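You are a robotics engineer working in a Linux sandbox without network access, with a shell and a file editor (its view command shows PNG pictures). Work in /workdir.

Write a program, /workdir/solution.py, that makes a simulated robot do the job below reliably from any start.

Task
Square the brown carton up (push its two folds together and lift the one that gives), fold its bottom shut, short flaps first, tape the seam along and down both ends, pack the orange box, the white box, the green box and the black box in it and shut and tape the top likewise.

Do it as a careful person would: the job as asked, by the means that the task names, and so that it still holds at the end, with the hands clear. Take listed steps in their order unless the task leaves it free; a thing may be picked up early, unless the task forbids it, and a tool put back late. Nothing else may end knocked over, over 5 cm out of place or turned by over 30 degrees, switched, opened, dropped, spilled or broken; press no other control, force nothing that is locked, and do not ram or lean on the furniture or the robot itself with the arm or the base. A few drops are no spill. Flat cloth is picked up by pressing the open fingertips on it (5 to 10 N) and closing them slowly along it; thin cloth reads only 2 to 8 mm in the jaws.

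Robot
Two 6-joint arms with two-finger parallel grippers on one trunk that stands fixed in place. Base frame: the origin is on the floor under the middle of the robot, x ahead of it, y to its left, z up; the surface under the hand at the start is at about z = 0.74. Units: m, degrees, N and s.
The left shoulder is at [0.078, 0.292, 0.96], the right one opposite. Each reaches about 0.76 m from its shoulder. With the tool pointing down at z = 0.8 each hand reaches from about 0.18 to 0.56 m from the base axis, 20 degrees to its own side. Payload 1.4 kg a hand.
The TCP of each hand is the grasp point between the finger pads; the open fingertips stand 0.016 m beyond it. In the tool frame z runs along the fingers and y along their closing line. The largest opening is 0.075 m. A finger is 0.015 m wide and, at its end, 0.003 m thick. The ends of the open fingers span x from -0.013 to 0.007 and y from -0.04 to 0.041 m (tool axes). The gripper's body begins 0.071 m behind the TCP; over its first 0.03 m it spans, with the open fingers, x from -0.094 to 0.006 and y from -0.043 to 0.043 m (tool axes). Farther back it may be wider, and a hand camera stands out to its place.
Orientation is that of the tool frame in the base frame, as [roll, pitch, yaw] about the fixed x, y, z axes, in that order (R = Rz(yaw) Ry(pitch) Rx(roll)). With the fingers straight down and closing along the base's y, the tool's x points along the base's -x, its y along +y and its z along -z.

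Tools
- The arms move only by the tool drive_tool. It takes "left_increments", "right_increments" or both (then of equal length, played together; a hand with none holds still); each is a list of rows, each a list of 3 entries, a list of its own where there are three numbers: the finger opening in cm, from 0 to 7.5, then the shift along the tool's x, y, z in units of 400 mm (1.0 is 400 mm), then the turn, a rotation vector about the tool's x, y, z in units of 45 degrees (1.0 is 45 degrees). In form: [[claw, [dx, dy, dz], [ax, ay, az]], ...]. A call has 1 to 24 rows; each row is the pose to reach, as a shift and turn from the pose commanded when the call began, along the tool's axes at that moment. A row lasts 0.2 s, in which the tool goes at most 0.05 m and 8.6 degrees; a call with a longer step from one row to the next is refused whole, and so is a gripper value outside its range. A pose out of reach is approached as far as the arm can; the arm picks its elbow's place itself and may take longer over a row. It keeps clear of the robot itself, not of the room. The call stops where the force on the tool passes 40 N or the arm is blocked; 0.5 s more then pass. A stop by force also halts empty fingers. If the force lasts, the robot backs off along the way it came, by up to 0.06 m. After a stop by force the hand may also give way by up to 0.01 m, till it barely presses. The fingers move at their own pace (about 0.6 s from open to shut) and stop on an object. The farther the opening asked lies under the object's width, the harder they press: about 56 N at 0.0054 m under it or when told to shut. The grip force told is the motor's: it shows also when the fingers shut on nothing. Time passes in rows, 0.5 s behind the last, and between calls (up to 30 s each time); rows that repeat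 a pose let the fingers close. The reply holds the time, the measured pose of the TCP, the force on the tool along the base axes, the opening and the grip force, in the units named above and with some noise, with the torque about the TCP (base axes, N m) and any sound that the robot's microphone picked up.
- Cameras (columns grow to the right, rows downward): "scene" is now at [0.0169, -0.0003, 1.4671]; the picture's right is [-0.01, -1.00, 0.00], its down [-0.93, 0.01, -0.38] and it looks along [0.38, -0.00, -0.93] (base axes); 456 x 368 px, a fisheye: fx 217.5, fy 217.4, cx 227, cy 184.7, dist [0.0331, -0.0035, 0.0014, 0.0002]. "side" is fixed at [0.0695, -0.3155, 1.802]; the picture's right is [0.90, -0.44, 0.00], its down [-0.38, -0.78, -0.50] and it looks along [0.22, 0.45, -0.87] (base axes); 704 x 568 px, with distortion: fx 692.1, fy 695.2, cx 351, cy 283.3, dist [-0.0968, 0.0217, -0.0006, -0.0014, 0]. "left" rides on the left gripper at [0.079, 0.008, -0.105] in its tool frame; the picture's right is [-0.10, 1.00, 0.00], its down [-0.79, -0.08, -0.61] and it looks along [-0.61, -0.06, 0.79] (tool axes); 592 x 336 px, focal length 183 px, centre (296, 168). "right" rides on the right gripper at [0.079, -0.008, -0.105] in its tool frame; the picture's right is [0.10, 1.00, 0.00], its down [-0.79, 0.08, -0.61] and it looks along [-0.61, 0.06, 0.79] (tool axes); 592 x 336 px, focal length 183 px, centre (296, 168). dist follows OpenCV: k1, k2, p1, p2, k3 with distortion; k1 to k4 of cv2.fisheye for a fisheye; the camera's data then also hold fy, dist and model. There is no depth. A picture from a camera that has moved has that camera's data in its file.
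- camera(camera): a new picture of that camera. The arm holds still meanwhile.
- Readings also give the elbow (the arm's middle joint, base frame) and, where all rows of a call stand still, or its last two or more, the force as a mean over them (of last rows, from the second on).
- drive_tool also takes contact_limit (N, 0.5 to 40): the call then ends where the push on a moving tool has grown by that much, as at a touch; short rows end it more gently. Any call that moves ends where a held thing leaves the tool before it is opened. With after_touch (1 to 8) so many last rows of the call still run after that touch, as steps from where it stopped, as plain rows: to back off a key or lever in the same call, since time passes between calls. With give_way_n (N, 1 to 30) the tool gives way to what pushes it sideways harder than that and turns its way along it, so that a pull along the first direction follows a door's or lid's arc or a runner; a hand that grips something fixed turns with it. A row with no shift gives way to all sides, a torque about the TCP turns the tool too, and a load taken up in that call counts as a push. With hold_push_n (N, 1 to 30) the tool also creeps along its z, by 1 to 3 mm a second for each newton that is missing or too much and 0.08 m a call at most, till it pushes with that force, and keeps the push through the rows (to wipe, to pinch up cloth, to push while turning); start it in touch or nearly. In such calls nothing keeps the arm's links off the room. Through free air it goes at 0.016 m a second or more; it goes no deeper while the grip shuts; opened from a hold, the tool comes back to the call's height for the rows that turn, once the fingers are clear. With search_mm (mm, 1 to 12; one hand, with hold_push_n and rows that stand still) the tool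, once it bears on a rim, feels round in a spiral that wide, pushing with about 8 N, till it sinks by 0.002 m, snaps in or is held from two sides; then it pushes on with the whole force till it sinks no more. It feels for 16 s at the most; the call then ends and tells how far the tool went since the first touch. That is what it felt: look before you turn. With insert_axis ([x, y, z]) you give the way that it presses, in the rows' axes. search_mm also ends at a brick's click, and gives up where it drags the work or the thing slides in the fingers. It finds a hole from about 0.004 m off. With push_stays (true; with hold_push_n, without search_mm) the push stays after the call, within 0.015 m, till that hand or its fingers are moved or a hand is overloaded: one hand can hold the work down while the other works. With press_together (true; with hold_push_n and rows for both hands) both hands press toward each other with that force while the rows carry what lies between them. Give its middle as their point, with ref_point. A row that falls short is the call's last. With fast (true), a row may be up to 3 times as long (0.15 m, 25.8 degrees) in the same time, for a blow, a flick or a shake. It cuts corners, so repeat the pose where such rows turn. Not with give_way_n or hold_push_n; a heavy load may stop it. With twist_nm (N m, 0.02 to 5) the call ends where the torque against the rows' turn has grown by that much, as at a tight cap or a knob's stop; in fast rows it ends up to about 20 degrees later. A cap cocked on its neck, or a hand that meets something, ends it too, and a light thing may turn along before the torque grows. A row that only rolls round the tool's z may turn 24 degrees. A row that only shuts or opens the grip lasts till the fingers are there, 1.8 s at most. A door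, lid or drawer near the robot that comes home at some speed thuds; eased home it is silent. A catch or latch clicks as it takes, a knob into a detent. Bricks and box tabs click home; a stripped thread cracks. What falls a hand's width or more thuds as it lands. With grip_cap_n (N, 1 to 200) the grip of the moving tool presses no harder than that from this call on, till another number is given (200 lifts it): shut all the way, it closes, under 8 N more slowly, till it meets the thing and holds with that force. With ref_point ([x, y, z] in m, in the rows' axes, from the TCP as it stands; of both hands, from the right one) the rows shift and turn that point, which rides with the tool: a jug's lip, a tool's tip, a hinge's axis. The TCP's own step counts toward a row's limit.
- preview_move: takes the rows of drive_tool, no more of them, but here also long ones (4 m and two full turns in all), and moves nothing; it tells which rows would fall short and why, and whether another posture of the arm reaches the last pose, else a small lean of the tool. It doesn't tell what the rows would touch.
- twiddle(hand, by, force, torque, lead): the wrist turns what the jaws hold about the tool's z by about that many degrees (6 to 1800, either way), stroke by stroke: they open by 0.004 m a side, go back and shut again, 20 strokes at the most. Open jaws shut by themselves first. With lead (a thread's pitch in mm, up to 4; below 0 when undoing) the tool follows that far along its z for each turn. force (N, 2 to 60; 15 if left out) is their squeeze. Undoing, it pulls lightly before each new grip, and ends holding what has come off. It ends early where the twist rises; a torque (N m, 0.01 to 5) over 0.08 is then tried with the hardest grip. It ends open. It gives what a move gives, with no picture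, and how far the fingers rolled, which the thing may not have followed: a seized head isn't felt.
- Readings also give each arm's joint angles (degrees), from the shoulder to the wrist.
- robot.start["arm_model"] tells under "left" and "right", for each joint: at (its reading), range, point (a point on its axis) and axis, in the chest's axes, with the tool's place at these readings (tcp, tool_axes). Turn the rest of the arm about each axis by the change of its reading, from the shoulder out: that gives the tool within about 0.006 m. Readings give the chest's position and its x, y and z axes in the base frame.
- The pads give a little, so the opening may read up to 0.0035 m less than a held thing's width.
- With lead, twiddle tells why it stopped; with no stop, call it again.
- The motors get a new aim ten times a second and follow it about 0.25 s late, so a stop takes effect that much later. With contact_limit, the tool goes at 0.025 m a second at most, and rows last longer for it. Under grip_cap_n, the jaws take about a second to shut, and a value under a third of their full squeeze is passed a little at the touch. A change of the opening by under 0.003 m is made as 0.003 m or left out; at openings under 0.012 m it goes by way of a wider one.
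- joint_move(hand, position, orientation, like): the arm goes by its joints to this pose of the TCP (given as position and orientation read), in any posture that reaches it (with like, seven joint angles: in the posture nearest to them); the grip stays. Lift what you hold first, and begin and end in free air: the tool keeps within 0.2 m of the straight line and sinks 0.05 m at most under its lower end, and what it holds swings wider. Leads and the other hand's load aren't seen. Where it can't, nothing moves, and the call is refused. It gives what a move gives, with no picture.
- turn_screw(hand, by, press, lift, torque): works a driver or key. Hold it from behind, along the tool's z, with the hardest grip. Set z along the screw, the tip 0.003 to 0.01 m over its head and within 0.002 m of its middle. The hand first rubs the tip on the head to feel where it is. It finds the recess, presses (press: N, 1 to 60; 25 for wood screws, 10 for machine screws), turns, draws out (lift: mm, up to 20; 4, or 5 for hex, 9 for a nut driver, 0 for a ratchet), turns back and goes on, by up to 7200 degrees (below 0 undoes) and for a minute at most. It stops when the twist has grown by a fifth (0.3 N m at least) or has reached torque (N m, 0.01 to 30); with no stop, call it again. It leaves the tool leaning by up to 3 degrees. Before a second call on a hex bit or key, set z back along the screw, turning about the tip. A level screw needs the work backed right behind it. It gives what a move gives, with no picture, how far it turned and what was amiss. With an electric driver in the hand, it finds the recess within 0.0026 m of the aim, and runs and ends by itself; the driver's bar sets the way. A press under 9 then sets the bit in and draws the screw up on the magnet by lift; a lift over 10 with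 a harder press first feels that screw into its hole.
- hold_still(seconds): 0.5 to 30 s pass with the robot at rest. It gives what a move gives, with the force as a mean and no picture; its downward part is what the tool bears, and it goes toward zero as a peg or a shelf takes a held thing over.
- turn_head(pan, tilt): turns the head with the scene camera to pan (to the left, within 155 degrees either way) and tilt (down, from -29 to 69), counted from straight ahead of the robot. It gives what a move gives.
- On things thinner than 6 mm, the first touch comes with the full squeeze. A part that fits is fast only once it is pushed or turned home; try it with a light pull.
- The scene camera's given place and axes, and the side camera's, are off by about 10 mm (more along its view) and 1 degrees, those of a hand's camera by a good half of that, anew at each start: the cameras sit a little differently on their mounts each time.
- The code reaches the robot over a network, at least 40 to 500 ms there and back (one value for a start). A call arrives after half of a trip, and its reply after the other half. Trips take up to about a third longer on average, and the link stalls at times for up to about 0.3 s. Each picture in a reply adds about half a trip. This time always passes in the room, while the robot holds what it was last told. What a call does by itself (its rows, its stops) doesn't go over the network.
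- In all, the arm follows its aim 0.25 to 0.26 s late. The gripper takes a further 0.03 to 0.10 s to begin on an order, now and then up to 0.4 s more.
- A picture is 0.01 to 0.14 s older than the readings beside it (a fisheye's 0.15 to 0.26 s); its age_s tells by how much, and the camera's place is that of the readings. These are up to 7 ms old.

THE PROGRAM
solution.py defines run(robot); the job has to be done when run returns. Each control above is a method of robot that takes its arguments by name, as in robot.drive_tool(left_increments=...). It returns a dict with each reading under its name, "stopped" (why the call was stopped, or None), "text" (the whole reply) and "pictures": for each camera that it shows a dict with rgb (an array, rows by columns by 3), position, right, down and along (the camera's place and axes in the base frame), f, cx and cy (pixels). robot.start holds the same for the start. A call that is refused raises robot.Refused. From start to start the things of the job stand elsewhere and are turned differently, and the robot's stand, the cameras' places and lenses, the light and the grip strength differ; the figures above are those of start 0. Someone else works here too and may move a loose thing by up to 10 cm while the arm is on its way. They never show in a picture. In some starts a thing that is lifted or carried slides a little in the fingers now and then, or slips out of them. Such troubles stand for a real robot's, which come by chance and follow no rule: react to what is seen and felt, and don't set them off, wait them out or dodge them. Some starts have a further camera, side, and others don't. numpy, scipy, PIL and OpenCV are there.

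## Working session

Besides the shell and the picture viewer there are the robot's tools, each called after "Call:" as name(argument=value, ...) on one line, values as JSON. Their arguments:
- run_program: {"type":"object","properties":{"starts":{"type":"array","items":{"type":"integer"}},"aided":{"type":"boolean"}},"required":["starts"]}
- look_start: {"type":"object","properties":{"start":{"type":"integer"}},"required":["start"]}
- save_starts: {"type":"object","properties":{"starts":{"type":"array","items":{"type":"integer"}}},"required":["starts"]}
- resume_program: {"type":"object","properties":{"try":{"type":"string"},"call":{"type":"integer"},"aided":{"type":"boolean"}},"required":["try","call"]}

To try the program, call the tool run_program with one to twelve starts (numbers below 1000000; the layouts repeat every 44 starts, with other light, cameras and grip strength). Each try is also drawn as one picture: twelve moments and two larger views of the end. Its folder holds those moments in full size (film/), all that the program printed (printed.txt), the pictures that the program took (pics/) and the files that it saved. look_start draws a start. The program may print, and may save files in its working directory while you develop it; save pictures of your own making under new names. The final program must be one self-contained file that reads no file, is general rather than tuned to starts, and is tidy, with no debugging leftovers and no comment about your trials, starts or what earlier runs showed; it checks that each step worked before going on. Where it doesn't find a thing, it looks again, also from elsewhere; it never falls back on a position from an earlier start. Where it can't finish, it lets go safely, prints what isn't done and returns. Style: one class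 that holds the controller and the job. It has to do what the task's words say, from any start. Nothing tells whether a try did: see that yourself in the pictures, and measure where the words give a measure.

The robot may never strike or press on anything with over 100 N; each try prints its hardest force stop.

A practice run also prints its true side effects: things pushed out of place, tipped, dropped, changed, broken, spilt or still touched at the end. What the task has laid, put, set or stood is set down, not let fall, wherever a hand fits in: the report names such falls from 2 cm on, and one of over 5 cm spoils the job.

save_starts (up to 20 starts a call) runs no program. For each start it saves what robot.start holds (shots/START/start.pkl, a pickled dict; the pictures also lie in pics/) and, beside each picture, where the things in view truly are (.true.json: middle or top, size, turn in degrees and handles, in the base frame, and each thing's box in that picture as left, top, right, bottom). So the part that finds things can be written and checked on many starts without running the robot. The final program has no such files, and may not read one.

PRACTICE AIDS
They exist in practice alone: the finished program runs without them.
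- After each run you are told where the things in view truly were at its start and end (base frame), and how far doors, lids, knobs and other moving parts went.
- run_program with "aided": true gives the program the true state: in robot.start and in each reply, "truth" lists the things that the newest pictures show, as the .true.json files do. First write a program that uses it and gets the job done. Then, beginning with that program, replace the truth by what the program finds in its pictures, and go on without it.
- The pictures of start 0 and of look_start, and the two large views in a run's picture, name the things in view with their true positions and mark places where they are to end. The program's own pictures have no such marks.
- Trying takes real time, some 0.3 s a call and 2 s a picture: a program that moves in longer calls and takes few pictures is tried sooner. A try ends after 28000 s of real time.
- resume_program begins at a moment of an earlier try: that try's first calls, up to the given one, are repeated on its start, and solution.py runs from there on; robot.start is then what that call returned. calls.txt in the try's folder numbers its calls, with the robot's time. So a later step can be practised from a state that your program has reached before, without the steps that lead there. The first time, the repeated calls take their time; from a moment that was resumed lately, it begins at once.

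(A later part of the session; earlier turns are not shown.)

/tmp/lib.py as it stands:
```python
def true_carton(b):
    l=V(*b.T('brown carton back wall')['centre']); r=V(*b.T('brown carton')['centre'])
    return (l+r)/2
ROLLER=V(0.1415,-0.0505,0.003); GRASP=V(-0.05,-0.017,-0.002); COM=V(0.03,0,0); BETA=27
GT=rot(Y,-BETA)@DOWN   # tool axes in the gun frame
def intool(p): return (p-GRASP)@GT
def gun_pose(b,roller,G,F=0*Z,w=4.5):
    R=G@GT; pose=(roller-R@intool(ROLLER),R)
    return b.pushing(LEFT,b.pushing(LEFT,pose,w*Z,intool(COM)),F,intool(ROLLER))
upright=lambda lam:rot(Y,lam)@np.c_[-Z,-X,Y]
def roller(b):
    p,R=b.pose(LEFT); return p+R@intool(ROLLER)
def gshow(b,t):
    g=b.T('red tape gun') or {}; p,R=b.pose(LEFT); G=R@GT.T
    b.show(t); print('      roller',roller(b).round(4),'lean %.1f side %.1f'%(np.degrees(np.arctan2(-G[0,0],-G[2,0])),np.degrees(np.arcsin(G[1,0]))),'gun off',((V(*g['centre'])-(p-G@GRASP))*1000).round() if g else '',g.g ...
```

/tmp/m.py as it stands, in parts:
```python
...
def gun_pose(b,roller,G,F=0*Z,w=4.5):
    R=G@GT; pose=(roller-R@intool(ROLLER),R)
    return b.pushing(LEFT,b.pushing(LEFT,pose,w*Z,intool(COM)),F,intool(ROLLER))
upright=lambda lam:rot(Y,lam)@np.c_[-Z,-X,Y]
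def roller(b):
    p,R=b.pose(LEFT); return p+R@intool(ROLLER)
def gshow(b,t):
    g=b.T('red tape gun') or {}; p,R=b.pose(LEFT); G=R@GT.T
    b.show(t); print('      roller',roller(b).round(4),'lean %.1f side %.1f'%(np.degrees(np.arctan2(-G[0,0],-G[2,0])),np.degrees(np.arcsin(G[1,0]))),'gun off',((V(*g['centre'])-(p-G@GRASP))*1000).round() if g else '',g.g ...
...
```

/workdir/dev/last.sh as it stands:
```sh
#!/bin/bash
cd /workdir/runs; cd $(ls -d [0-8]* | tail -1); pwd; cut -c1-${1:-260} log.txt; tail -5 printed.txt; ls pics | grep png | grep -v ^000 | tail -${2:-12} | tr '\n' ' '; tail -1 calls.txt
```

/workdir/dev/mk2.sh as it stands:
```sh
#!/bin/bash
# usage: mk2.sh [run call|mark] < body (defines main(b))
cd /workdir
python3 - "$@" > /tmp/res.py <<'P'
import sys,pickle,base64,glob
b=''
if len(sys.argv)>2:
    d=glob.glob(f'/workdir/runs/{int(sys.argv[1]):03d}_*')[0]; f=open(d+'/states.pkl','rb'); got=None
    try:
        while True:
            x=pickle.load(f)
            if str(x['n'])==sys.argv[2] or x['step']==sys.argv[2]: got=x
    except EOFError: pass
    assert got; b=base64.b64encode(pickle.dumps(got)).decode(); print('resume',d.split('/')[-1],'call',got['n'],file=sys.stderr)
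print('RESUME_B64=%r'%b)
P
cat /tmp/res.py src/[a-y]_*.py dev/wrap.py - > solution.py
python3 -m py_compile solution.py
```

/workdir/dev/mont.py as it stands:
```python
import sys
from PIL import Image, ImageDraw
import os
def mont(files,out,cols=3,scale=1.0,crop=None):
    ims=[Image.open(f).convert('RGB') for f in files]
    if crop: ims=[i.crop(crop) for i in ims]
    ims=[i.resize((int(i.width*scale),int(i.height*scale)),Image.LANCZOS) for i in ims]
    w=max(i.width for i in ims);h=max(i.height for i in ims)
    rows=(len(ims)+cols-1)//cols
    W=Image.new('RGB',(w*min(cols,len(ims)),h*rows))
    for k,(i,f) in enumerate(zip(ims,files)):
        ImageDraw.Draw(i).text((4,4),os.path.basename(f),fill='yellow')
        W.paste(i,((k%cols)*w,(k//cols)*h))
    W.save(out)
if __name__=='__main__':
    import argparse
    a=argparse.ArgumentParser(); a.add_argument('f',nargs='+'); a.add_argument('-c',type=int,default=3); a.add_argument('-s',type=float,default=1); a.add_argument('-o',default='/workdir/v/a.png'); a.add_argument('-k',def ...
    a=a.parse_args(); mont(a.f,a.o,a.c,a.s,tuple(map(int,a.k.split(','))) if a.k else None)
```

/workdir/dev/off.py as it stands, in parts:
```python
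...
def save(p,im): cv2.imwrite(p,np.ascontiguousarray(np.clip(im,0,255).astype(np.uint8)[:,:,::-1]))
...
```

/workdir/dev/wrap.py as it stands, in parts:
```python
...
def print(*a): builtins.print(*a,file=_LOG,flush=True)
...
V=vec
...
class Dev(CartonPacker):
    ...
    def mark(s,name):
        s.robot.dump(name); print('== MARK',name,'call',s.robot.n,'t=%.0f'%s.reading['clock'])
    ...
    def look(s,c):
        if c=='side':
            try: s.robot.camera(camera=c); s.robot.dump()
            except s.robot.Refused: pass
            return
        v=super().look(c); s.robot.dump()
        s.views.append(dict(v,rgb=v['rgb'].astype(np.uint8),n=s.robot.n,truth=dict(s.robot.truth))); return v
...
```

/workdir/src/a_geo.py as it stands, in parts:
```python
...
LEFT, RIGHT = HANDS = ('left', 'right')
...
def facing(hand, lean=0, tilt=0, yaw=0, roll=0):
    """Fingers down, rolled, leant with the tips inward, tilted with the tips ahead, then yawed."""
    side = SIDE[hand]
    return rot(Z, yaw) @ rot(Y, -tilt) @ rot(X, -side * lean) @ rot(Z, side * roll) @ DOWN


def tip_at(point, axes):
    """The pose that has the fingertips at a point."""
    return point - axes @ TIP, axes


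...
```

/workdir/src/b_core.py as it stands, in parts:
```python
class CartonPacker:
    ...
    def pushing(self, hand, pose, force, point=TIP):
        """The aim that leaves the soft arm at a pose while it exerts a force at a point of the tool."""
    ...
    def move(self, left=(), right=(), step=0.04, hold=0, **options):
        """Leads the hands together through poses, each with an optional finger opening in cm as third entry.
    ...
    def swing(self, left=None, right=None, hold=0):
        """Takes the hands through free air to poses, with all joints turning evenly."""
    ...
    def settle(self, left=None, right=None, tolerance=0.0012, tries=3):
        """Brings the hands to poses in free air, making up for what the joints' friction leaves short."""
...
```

Call:
resume_program(try="036_start26", call=109, aided=true)

```text
start 26: the program ran to its end; ended at 304 s after 20 calls; force stops 0; side effects: ct carton back bottom is still touched; ct carton front bottom is still touched; ct gun is still touched; picture: runs/037_start26/film.png
truly, at the start (base frame, m): orange box middle [0.62, -0.148, 0.757], turned 109.0 degrees; brown carton inside top [0.333, 0.078, 0.808], turned -89.0 degrees; white box middle [0.574, 0.067, 0.757], turned -93.0 degrees; green box middle [0.615, 0.157, 0.757], turned -96.0 degrees; black box middle [0.54, 0.18, 0.757], turned -93.0 degrees; brown carton back bottom flap middle [0.295, -0.052, 0.75], turned to 0.0 degrees (shut 90.0, open 0.0); brown carton back wall middle [0.374, -0.051, 0.75], turned to 178.0 degrees (shut 90.0, open 0.0); brown carton front bottom flap middle [0.294, 0.078, 0.742], turned to 0.0 degrees (shut 90.0, open 0.0); brown carton left bottom flap middle [0.298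, 0.108, 0.748], turned to 0.0 degrees (shut 90.0, open 0.0); red tape gun middle [0.409, 0.329, 0.769], turned 10.0 degrees; brown carton back top flap middle [0.453, -0.051, 0.75], turned to 0.0 degrees (shut 90.0, open 0.0); brown carton left wall middle [0.373, 0.109, 0.748], turned to 2.0 degrees (shut 90.0, open 0.0); brown carton left top flap middle [0.447, 0.109, 0.748], turned to 0.0 degrees (shut 90.0, open 0.0); brown carton front top flap middle [0.452, 0.079, 0.742], turned to 0.0 degrees (shut 90.0, open 0.0); white guide roller middle [0.405, 0.485, 0.762], turned -90.0 degrees; roll hub middle [0.29, 0.505, 0.756], turned -90.0 degrees
truly, at the end (base frame, m): brown carton middle [0.359, 0.058, 0.851], turned 0.0 degrees; orange box middle [0.62, -0.148, 0.757], turned 109.0 degrees; brown carton inside top [0.359, 0.125, 0.891], turned 0.0 degrees; white box middle [0.574, 0.067, 0.757], turned -93.0 degrees; green box middle [0.615, 0.157, 0.757], turned -96.0 degrees; black box middle [0.54, 0.18, 0.757], turned -93.0 degrees; brown carton right bottom flap middle [0.426, 0.126, 0.888], turned to 98.2 degrees (shut 90.0, open 0.0); brown carton front bottom flap middle [0.359, 0.092, 0.897], turned to 90.6 degrees (shut 90.0, open 0.0); brown carton back bottom flap middle [0.366, 0.159, 0.897], turned to 90.6 degrees (shut 90.0, open 0.0); red tape gun middle [0.167, 0.12, 1.066], turned 17.0 degrees; brown carton right wall middle [0.459, 0.125, 0.851], turned to 87.1 degrees (shut 90.0, open 0.0); brown carton back wall middle [0.366, 0.192, 0.851], turned to 92.9 degrees (shut 90.0, open 0.0); brown carton left bottom flap middle [0.298, 0.124, 0.889], turned to 97.9 degrees (shut 90.0, open 0.0); brown carton left wall middle [0.266, 0.126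, 0.851], turned to 87.1 degrees (shut 90.0, open 0.0); brown carton front top flap middle [0.359, 0.059, 0.773], turned to 0.8 degrees (shut 90.0, open 0.0); brown carton left top flap middle [0.266, 0.126, 0.777], turned to 0.9 degrees (shut 90.0, open 0.0)
truly, parts that move: brown carton back bottom flap turns from 90 (shut) to 0 (open) degrees: 0 at the start, -7.5 to 90.6 on the way, 90.6 at the end; brown carton back wall turns from 90 (shut) to 0 (open) degrees: 178 at the start, 92.9 to 178 on the way, 92.9 at the end; brown carton front bottom flap turns from 90 (shut) to 0 (open) degrees: 0 at the start, 0 to 90.6 on the way, 90.6 at the end; brown carton left bottom flap turns from 90 (shut) to 0 (open) degrees: 0 at the start, 0 to 97.9 on the way, 97.9 at the end; brown carton back top flap turns from 90 (shut) to 0 (open) degrees: 0 at the start, 0 to 1.4 on the way, 1.4 at the end; brown carton left wall turns from 90 (shut) to 0 (open) degrees: 2 at the start, 2 to 87.1 on the way, 87.1 at the end; brown carton left top flap turns from 90 (shut) to 0 (open) degrees: 0 at the start, 0 to 0.9 on the way, 0.9 at the end; brown carton front top flap turns from 90 (shut) to 0 (open) degrees: 0 at the start, 0 to 1.4 on the way, 0.8 at the end
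```

```bash
cd /workdir; dev/last.sh
```

```text
/workdir/runs/037_start26
#115 pre l[0.345 0.31  0.937] F[0.7 1.9 0.6] r[0.413 0.125 0.944] F[-0.7 -1.2 -1.4] backB=52 frontB=53 leftB=98 right wall=87 rightB=98 [0.359, 0.058, 0.851] 0.0 90
#116 hold l[0.345 0.31  0.937] F[ 1.3  0.  -0.4] r[0.409 0.119 0.899] F[-1.2 -0.7 18.1] backB=91 frontB=91 leftB=98 right wall=87 rightB=98 [0.359, 0.058, 0.851] 0.0 90
#121 grasp l[0.371 0.306 0.754] F[-1.3  0.6  1.7] r[0.409 0.119 0.899] F[-1.2 -0.3 17. ] backB=91 frontB=91 leftB=98 right wall=87 rightB=98 [0.359, 0.058, 0.851] 0.0 90
      roller [0.5569 0.3041 0.7717] lean -90.0 side 9.9 gun off [ 0. -1.  0.] 10.0 0 []
0.0217
#122 lift l[0.374 0.306 0.904] F[ 0.   0.7 -5.9] r[0.409 0.119 0.899] F[-1.8 -0.7 17.6] backB=91 frontB=91 leftB=98 right wall=87 rightB=98 [0.359, 0.058, 0.851] 0.0 90
      roller [0.5593 0.3054 0.9244] lean -90.7 side 10.2 gun off [ 1. -0. -2.] 11.0 0 []
!! joint limit left -46.7 [-42.  -4. 106. 135.  48.  27.]
#125 up l[0.283 0.333 1.037] F[-0.5 -1.6 -5.8] r[0.409 0.119 0.899] F[-1.1 -0.5 16. ] backB=91 frontB=91 leftB=98 right wall=87 rightB=98 [0.359, 0.058, 0.851] 0.0 90
      roller [0.4111 0.4295 0.9424] lean -40.2 side 28.5 gun off [ 2. -1. -1.] 41.0 60 []
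!! joint limit left -11.7 [-23. -19. 117. 100.  39.  49.]
#129 ready l[0.179 0.107 1.11 ] F[ 0.5  0.  -2.9] r[0.409 0.119 0.899] F[-1.  -0.5 16.3] backB=91 frontB=91 leftB=98 right wall=87 rightB=98 [0.359, 0.058, 0.851] 0.0 90
      roller [0.228  0.1274 0.9311] lean -5.1 side 0.7 gun off [ 2. -3. -2.] 17.0 89 []
== MARK ready call 129 t=302
148_side.png 149_side.png 156_side.png 163_side.png 165_side.png 167_side.png 169_scene.png 170_left.png 129 303.6 s camera
```

```bash
cd /workdir; d=runs/037_start26/pics; python3 dev/mont.py $d/163_side.png $d/167_side.png -c 2 -s 1.6 -k 130,60,620,480 -o v/b.png; python3 dev/mont.py $d/169_scene.png -s 3.4 -k 70,80,300,280 -o v/c.png;  python3 dev/mont.py $d/170_left.png -s 1.32 -o v/d.png; python3 - <<'E'
from PIL import Image
a,b,c=[Image.open(f'/workdir/v/{k}.png') for k in 'bcd']
W=Image.new('RGB',(1570,a.height+b.height)); W.paste(a,(0,0)); W.paste(b,(0,a.height)); W.paste(c,(785,a.height)); W.save('/workdir/v/a.png')
E
```

```text
(no output)
```

View /workdir/v/a.png

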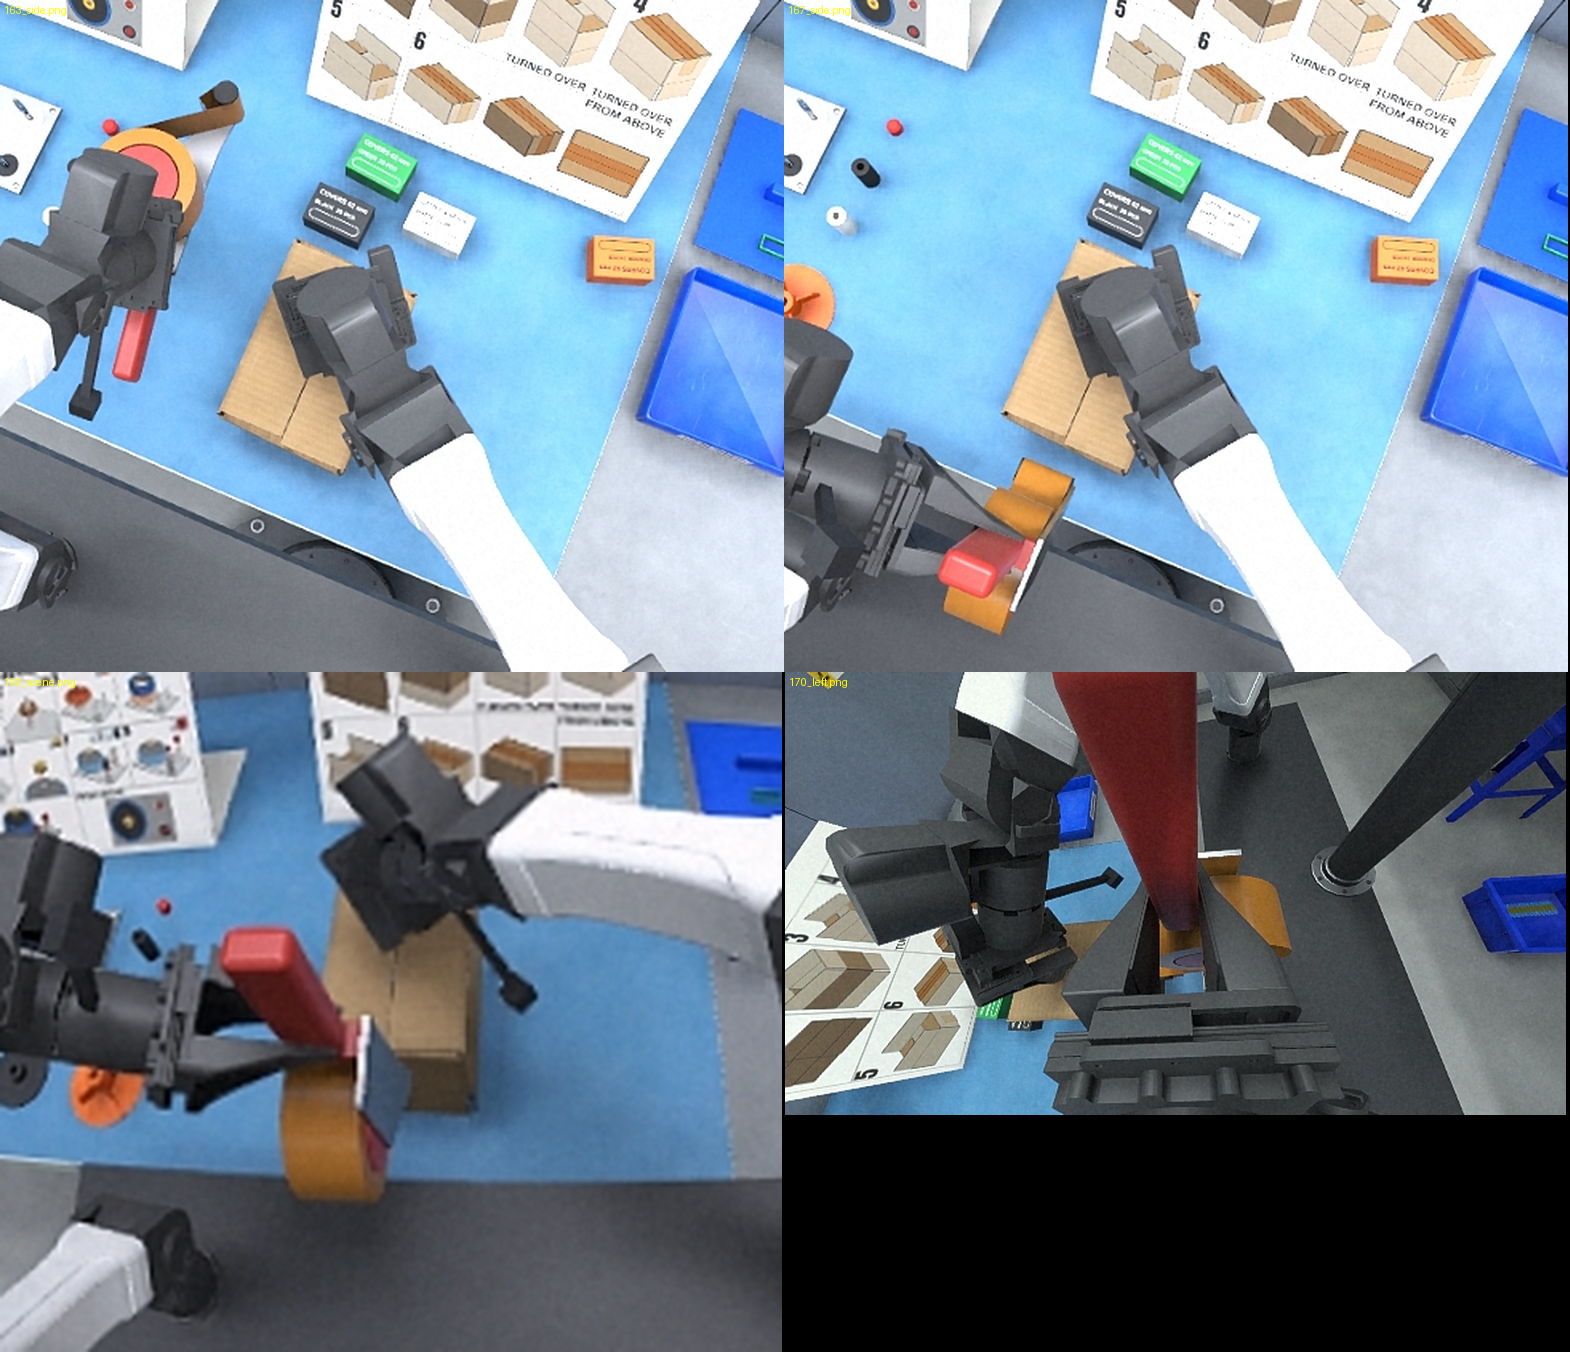

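```bash
cd /workdir; cat /tmp/lib.py - > /tmp/m.py <<'E'
def main(b):
    c=b.c; top=0.8995; xw=c[0]-0.099; G=upright(-5)
    P=lambda x,z,F=0*Z:gun_pose(b,V(x,c[1],z),G,F)
    b.move(left=P(xw-0.03,0.862)); b.settle(left=P(xw-0.018,0.862)); print(roller(b))
    for f in (2,4):
        b.move(left=P(xw-0.012,0.862,f*X),step=0.005,hold=2); b.look('side'); gshow(b,('wall',f))
    for z in (0.88,0.897):
        b.move(left=P(xw-0.012,z,4*X),step=0.005,hold=1); b.look('side'); gshow(b,('up',z))
    b.mark('edge')
    b.move(left=[P(xw-0.012*np.cos(a),top+0.012*np.sin(a),4*np.cos(a)*X-8*np.sin(a)*Z) for a in np.radians([0,30,60,90])],step=0.004,hold=1); b.look('side'); gshow(b,'over')
    for x in (0.025,0.05):
        b.move(left=P(xw+x,top+0.012,-10*Z),step=0.006,hold=1); b.look('side'); gshow(b,('top',x))
    b.look('scene'); b.mark('started')
E
dev/mk2.sh 37 129 < /tmp/m.py; python3 dev/dry.py 37 129
```

```text
== MARK edge call 139 t=7
== MARK started call 146 t=13 dry okresume 037_start26 call 129
```

Call:
resume_program(try="037_start26", call=129, aided=true)

```text
start 26: the program ran to its end; ended at 325 s after 19 calls; force stops 0; side effects: ct carton back bottom is still touched; ct carton front bottom is still touched; ct gun is still touched; picture: runs/038_start26/film.png
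truly, at the start (base frame, m): orange box middle [0.62, -0.148, 0.757], turned 109.0 degrees; brown carton inside top [0.333, 0.078, 0.808], turned -89.0 degrees; white box middle [0.574, 0.067, 0.757], turned -93.0 degrees; green box middle [0.615, 0.157, 0.757], turned -96.0 degrees; black box middle [0.54, 0.18, 0.757], turned -93.0 degrees; brown carton back bottom flap middle [0.295, -0.052, 0.75], turned to 0.0 degrees (shut 90.0, open 0.0); brown carton back wall middle [0.374, -0.051, 0.75], turned to 178.0 degrees (shut 90.0, open 0.0); brown carton front bottom flap middle [0.294, 0.078, 0.742], turned to 0.0 degrees (shut 90.0, open 0.0); brown carton left bottom flap middle [0.298, 0.108, 0.748], turned to 0.0 degrees (shut 90.0, open 0.0); red tape gun middle [0.409, 0.329, 0.769], turned 10.0 degrees; brown carton back top flap middle [0.453, -0.051, 0.75], turned to 0.0 degrees (shut 90.0, open 0.0); brown carton left wall middle [0.373, 0.109, 0.748], turned to 2.0 degrees (shut 90.0, open 0.0); brown carton left top flap middle [0.447, 0.109, 0.748], turned to 0.0 degrees (shut 90.0, open 0.0); brown carton front top flap middle [0.452, 0.079, 0.742], turned to 0.0 degrees (shut 90.0, open 0.0); white guide roller middle [0.405, 0.485, 0.762], turned -90.0 degrees; roll hub middle [0.29, 0.505, 0.756], turned -90.0 degrees
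truly, at the end (base frame, m): brown carton middle [0.359, 0.058, 0.851], turned 0.0 degrees; orange box middle [0.62, -0.148, 0.757], turned 109.0 degrees; brown carton inside top [0.359, 0.125, 0.891], turned 0.0 degrees; white box middle [0.574, 0.067, 0.757], turned -93.0 degrees; green box middle [0.615, 0.157, 0.757], turned -96.0 degrees; black box middle [0.54, 0.18, 0.757], turned -93.0 degrees; brown carton right bottom flap middle [0.427, 0.126, 0.888], turned to 98.2 degrees (shut 90.0, open 0.0); brown carton front bottom flap middle [0.359, 0.092, 0.897], turned to 90.6 degrees (shut 90.0, open 0.0); brown carton back bottom flap middle [0.366, 0.159, 0.897], turned to 90.6 degrees (shut 90.0, open 0.0); red tape gun middle [0.241, 0.117, 1.051], turned -39.0 degrees; brown carton right wall middle [0.459, 0.125, 0.851], turned to 87.1 degrees (shut 90.0, open 0.0); brown carton back wall middle [0.366, 0.192, 0.851], turned to 92.9 degrees (shut 90.0, open 0.0); brown carton left bottom flap middle [0.299, 0.124, 0.889], turned to 97.9 degrees (shut 90.0, open 0.0); brown carton left wall middle [0.266, 0.126, 0.851], turned to 87.1 degrees (shut 90.0, open 0.0); brown carton front top flap middle [0.359, 0.059, 0.773], turned to 0.8 degrees (shut 90.0, open 0.0); brown carton left top flap middle [0.266, 0.126, 0.776], turned to 0.9 degrees (shut 90.0, open 0.0)
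truly, parts that move: brown carton back bottom flap turns from 90 (shut) to 0 (open) degrees: 0 at the start, 0 to 90.6 on the way, 90.6 at the end; brown carton back wall turns from 90 (shut) to 0 (open) degrees: 178 at the start, 92.9 to 178 on the way, 92.9 at the end; brown carton front bottom flap turns from 90 (shut) to 0 (open) degrees: 0 at the start, 0 to 90.6 on the way, 90.6 at the end; brown carton left bottom flap turns from 90 (shut) to 0 (open) degrees: 0 at the start, 0 to 97.9 on the way, 97.9 at the end; brown carton back top flap turns from 90 (shut) to 0 (open) degrees: 0 at the start, 0 to 1.2 on the way, 1.2 at the end; brown carton left wall turns from 90 (shut) to 0 (open) degrees: 2 at the start, 2 to 87.1 on the way, 87.1 at the end; brown carton left top flap turns from 90 (shut) to 0 (open) degrees: 0 at the start, 0 to 0.9 on the way, 0.9 at the end; brown carton front top flap turns from 90 (shut) to 0 (open) degrees: 0 at the start, 0 to 1.4 on the way, 0.8 at the end
```

```bash
cd /workdir; dev/last.sh; d=$(ls -d runs/0* | tail -1)/pics; python3 dev/mont.py $(ls $d/*side.png | tail -7 | sed -n '2p;4p;5p;7p') -c 2 -s 2.6 -k 170,200,470,470
```

```text
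/workdir/runs/038_start26
[0.2464 0.111  0.8752]
#135 ('wall', 2) l[0.201 0.106 1.048] F[-2.1  0.4 -4.7] r[0.409 0.119 0.899] F[-0.8 -0.4 16.1] backB=91 frontB=91 leftB=98 right wall=87 rightB=98 [0.359, 0.058, 0.851] 0.0 90
      roller [0.2522 0.12   0.8698] lean -5.7 side -1.3 gun off [-1. -3. -2.] -6.0 91 []
#137 ('wall', 4) l[0.202 0.107 1.048] F[-4.1 -0.3 -5.3] r[0.409 0.119 0.899] F[-0.4 -0.5 16.1] backB=91 frontB=91 leftB=98 right wall=87 rightB=98 [0.359, 0.058, 0.851] 0.0 90
      roller [0.2535 0.121  0.8691] lean -5.7 side -1.2 gun off [-1. -3. -1.] -5.0 90 []
#139 ('up', 0.88) l[0.202 0.106 1.063] F[-4.3  0.6 -5.8] r[0.409 0.119 0.899] F[-1.1  0.1 16.6] backB=91 frontB=91 leftB=98 right wall=87 rightB=98 [0.359, 0.058, 0.851] 0.0 90
      roller [0.2534 0.1227 0.8847] lean -5.6 side -0.5 gun off [-0. -3. -2.] 3.0 90 []
#141 ('up', 0.897) l[0.204 0.106 1.082] F[-4.4 -0.1 -2.2] r[0.409 0.119 0.899] F[-1.6 -1.4 16.3] backB=91 frontB=91 leftB=98 right wall=87 rightB=98 [0.359, 0.058, 0.851] 0.0 90
      roller [0.2579 0.1217 0.9044] lean -6.4 side -0.9 gun off [ 0. -3. -0.] -3.0 90 []
== MARK edge call 141 t=317
#143 over l[0.217 0.108 1.087] F[ 0.6 -0.3  1.8] r[0.409 0.119 0.899] F[-1.6 -1.  16.8] backB=91 frontB=91 leftB=98 right wall=87 rightB=98 [0.359, 0.058, 0.851] 0.0 90
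      roller [0.2697 0.131  0.9095] lean -6.2 side 1.5 gun off [ 2. -3.  0.] 15.0 88 []
#145 ('top', 0.025) l[0.236 0.107 1.089] F[-1.4  1.   7. ] r[0.409 0.119 0.899] F[-0.9 -0.6 15.7] backB=91 frontB=91 leftB=98 right wall=87 rightB=98 [0.359, 0.058, 0.851] 0.0 90
      roller [0.2761 0.1276 0.9079] lean -2.2 side 0.5 gun off [ 1. -4.  2.] 9.0 90 []
#147 ('top', 0.05) l[0.258 0.106 1.091] F[-3.6 -1.3  7.2] r[0.409 0.119 0.899] F[-1.3 -0.9 16.1] backB=91 frontB=91 leftB=98 right wall=87 rightB=98 [0.359, 0.058, 0.851] 0.0 90
      roller [0.2916 0.124  0.9085] lean -0.0 side -0.2 gun off [-0. -4.  1.] -39.0 90 []
== MARK started call 148 t=324
171_left.png 178_side.png 180_side.png 182_side.png 184_side.png 186_side.png 189_side.png 191_side.png 192_scene.png 148 325.1 s camera
```

View /workdir/v/a.png

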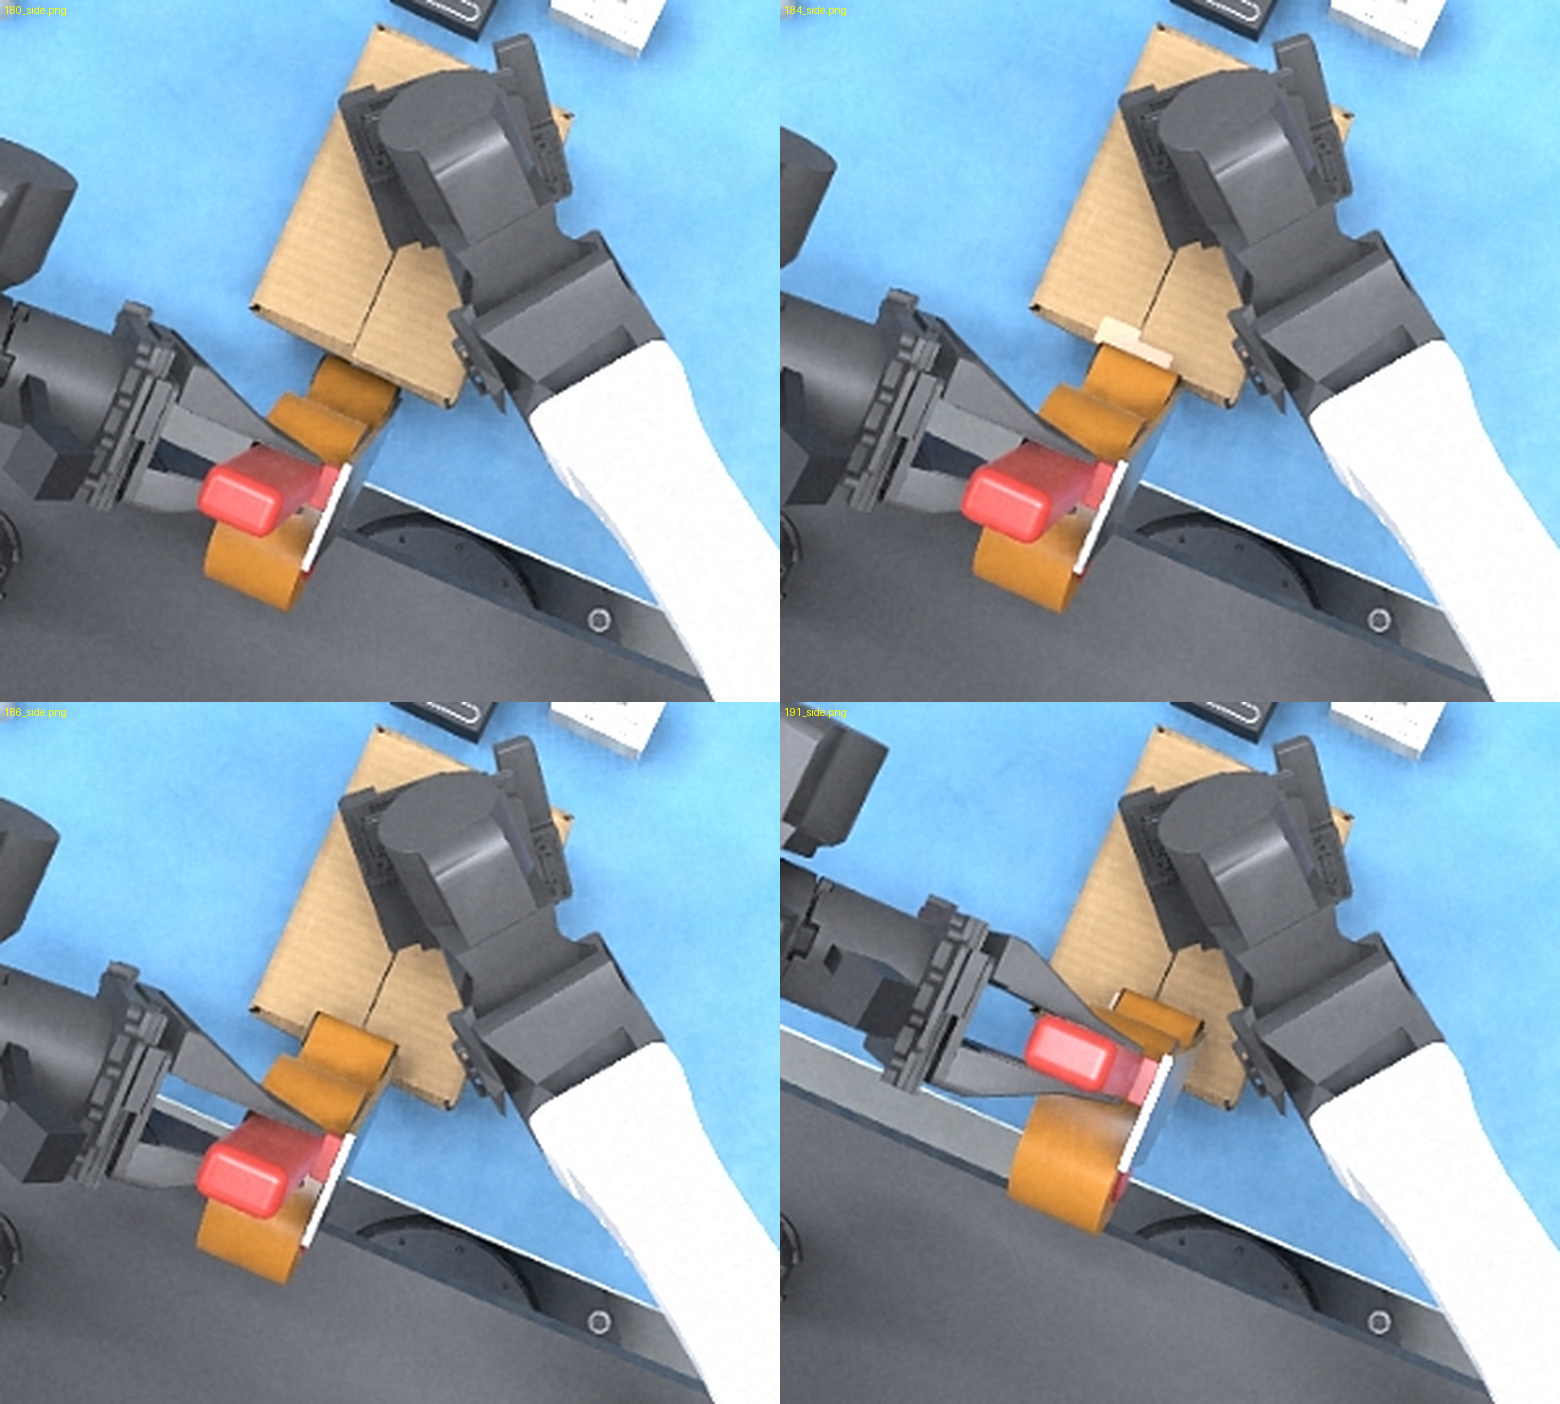

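```bash
cd /workdir; cat >> /tmp/lib.py <<'E'
def peek(b,h,target,lean,tilt,yaw,roll,d=0.16):
    R=facing(h,lean,tilt,yaw,roll); p=target-R@V(0.079-0.33*d/0.94,0,-0.105+d)
    return p,R,7.5
E
cat /tmp/lib.py - > /tmp/m.py <<'E'
def main(b):
    c=b.c; top=0.8995; xw=c[0]-0.099; G=upright(-5)
    P=lambda x,z,F=0*Z:gun_pose(b,V(x,c[1],z),G,F)
    R=facing(RIGHT,0,45,42); x0=c[0]+0.05
    b.move(right=[tip_at(V(x0,c[1],0.905),R),tip_at(V(x0,c[1]-0.01,0.95),R),tip_at(V(x0,c[1]-0.12,0.97),R)],step=0.02); b.look('side'); gshow(b,'released')
    b.swing(right=peek(b,RIGHT,V(xw+0.01,c[1],0.89),0,55,75,0,0.22),hold=2); b.look('right')
    b.move(left=P(xw+0.10,top+0.012,-10*Z+3*X),step=0.008,hold=1); b.look('side'); b.look('right'); gshow(b,'top')
    b.mark('mid')
E
dev/mk2.sh 38 148 < /tmp/m.py; python3 dev/dry.py 38 148
```

```text
== MARK mid call 155 t=8 dry okresume 038_start26 call 148
```

Call:
resume_program(try="038_start26", call=148, aided=true)

```text
start 26: the program ran to its end; ended at 336 s after 7 calls; force stops 0; side effects: ct gun is still touched; picture: runs/039_start26/film.png
truly, at the start (base frame, m): orange box middle [0.62, -0.148, 0.757], turned 109.0 degrees; brown carton inside top [0.333, 0.078, 0.808], turned -89.0 degrees; white box middle [0.574, 0.067, 0.757], turned -93.0 degrees; green box middle [0.615, 0.157, 0.757], turned -96.0 degrees; black box middle [0.54, 0.18, 0.757], turned -93.0 degrees; brown carton back bottom flap middle [0.295, -0.052, 0.75], turned to 0.0 degrees (shut 90.0, open 0.0); brown carton back wall middle [0.374, -0.051, 0.75], turned to 178.0 degrees (shut 90.0, open 0.0); brown carton front bottom flap middle [0.294, 0.078, 0.742], turned to 0.0 degrees (shut 90.0, open 0.0); brown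 carton left bottom flap middle [0.298, 0.108, 0.748], turned to 0.0 degrees (shut 90.0, open 0.0); red tape gun middle [0.409, 0.329, 0.769], turned 10.0 degrees; brown carton back top flap middle [0.453, -0.051, 0.75], turned to 0.0 degrees (shut 90.0, open 0.0); brown carton left wall middle [0.373, 0.109, 0.748], turned to 2.0 degrees (shut 90.0, open 0.0); brown carton left top flap middle [0.447, 0.109, 0.748], turned to 0.0 degrees (shut 90.0, open 0.0); brown carton front top flap middle [0.452, 0.079, 0.742], turned to 0.0 degrees (shut 90.0, open 0.0); white guide roller middle [0.405, 0.485, 0.762], turned -90.0 degrees; roll hub middle [0.29, 0.505, 0.756], turned -90.0 degrees
truly, at the end (base frame, m): brown carton middle [0.359, 0.059, 0.851], turned 0.0 degrees; orange box middle [0.62, -0.148, 0.757], turned 109.0 degrees; brown carton inside top [0.359, 0.125, 0.891], turned 0.0 degrees; white box middle [0.574, 0.067, 0.757], turned -93.0 degrees; green box middle [0.615, 0.157, 0.757], turned -96.0 degrees; black box middle [0.54, 0.18, 0.757], turned -93.0 degrees; red tape gun middle [0.309, 0.121, 1.044], turned 13.0 degrees; brown carton left bottom flap middle [0.299, 0.124, 0.889], turned to 97.9 degrees (shut 90.0, open 0.0); brown carton front bottom flap middle [0.359, 0.092, 0.897], turned to 90.6 degrees (shut 90.0, open 0.0); brown carton left wall middle [0.266, 0.126, 0.851], turned to 87.1 degrees (shut 90.0, open 0.0); brown carton back bottom flap middle [0.366, 0.159, 0.897], turned to 90.6 degrees (shut 90.0, open 0.0); brown carton left top flap middle [0.266, 0.126, 0.777], turned to 0.9 degrees (shut 90.0, open 0.0); brown carton right bottom flap middle [0.427, 0.127, 0.888], turned to 98.2 degrees (shut 90.0, open 0.0);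 brown carton front top flap middle [0.359, 0.059, 0.773], turned to 0.6 degrees (shut 90.0, open 0.0); brown carton back wall middle [0.366, 0.192, 0.851], turned to 92.9 degrees (shut 90.0, open 0.0); brown carton right wall middle [0.459, 0.125, 0.851], turned to 87.1 degrees (shut 90.0, open 0.0)
truly, parts that move: brown carton back bottom flap turns from 90 (shut) to 0 (open) degrees: 0 at the start, 0 to 90.6 on the way, 90.6 at the end; brown carton back wall turns from 90 (shut) to 0 (open) degrees: 178 at the start, 92.9 to 178 on the way, 92.9 at the end; brown carton front bottom flap turns from 90 (shut) to 0 (open) degrees: 0 at the start, 0 to 90.6 on the way, 90.6 at the end; brown carton left bottom flap turns from 90 (shut) to 0 (open) degrees: 0 at the start, 0 to 97.9 on the way, 97.9 at the end; brown carton back top flap turns from 90 (shut) to 0 (open) degrees: 0 at the start, 0 to 0 on the way, 0 at the end; brown carton left wall turns from 90 (shut) to 0 (open) degrees: 2 at the start, 2 to 87.1 on the way, 87.1 at the end; brown carton left top flap turns from 90 (shut) to 0 (open) degrees: 0 at the start, 0 to 0.9 on the way, 0.9 at the end; brown carton front top flap turns from 90 (shut) to 0 (open) degrees: 0 at the start, 0 to 0.8 on the way, 0.6 at the end
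```

```bash
cd /workdir; dev/last.sh; d=$(ls -d runs/0* | tail -1)/pics; python3 dev/mont.py $(ls $d/*right.png | tail -2) -c 2 -s 2.6 -k 150,0,450,200 -o v/b.png;  python3 dev/mont.py $(ls $d/*side.png | tail -2) -c 2 -s 2.6 -k 170,200,470,440 -o v/c.png; python3 dev/mont.py v/b.png v/c.png -c 1
```

```text
/workdir/runs/039_start26
#150 released l[0.258 0.106 1.091] F[-1.7 -1.   7. ] r[0.413 0.002 0.964] F[ 2.9  1.4 -0.1] backB=91 frontB=91 leftB=98 right wall=87 rightB=98 [0.359, 0.059, 0.851] 0.0 90
      roller [0.2918 0.1241 0.9086] lean -0.1 side -0.2 gun off [-0. -4.  1.] -37.0 90 []
#155 top l[0.319 0.108 1.086] F[-3.1 -0.9  3.2] r[0.253 0.046 0.945] F[ 1.   0.8 -0.3] backB=91 frontB=91 leftB=98 right wall=87 rightB=98 [0.359, 0.059, 0.851] 0.0 90
      roller [0.3764 0.1313 0.9098] lean -7.4 side 1.6 gun off [ 1. -4.  1.] 13.0 88 []
== MARK mid call 155 t=335
193_scene.png 195_side.png 197_right.png 199_side.png 200_right.png 155 335.4 s camera
```

View /workdir/v/a.png

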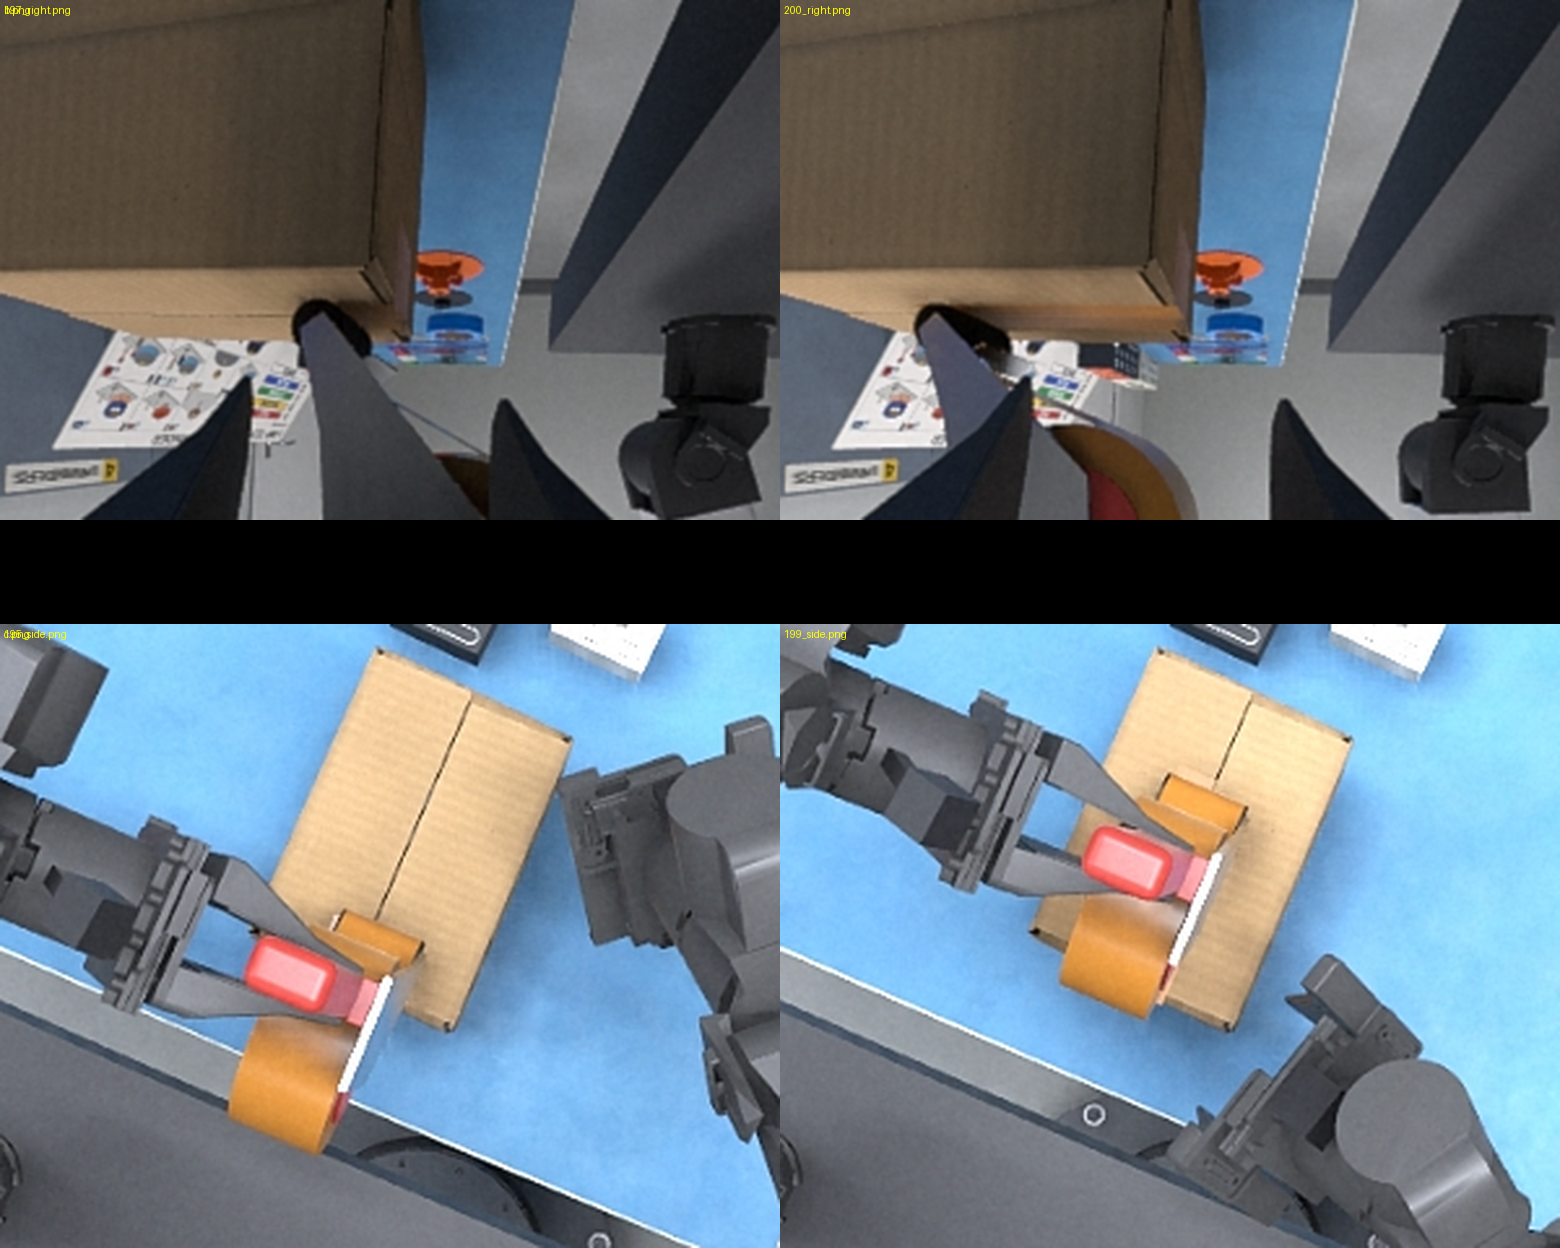

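```bash
cd /workdir
cp /tmp/lib.py dev/lib1.py; cat /tmp/lib.py - > /tmp/m.py <<'E'
def main(b):
    c=b.c; top=0.8995; xw=c[0]-0.099; xe=c[0]+0.097; G=upright(-5)
    P=lambda x,z,F=0*Z,lam=-5:gun_pose(b,V(x,c[1]-0.004,z),upright(lam),F)
    b.move(left=P(xw+0.14,top+0.012,-10*Z+2*X),step=0.008)
    R=facing(RIGHT,35,20); p=V(xw+0.03,c[1]-0.052,top)
    b.swing(right=tip_at(p+0.035*Z-0.01*Y,R)+(0,)); b.settle(right=tip_at(p+0.008*Z,R)); b.move(right=b.pushing(RIGHT,tip_at(p+0.001*Z,R),-12*Z),step=0.008,hold=1); gshow(b,'held')
    b.move(left=P(xe-0.012,top+0.012,-10*Z+2*X),step=0.008,hold=1); gshow(b,'far'); b.mark('far')
    b.move(left=[P(xe,top+0.012,-3*Z+2*X),P(xe+0.045,top+0.012,2*X)],step=0.008,hold=1); b.look('side'); gshow(b,'over')
    for a,r in ((25,0.05),(45,0.056),(55,0.062),(62,0.066)):
        t=np.radians(a); d=V(np.cos(t),0,-np.sin(t)); n=V(np.sin(t),0,np.cos(t)); q=r*d+0.012*n
        b.move(left=P(xe+q[0],top+q[2],3*d,0),step=0.008,hold=1); b.look('side'); gshow(b,('down',a))
    b.mark('cut')
E
dev/mk2.sh 39 155 < /tmp/m.py; python3 dev/dry.py 39 155
```

```text
== MARK far call 160 t=9
== MARK cut call 170 t=17 dry okresume 039_start26 call 155
```

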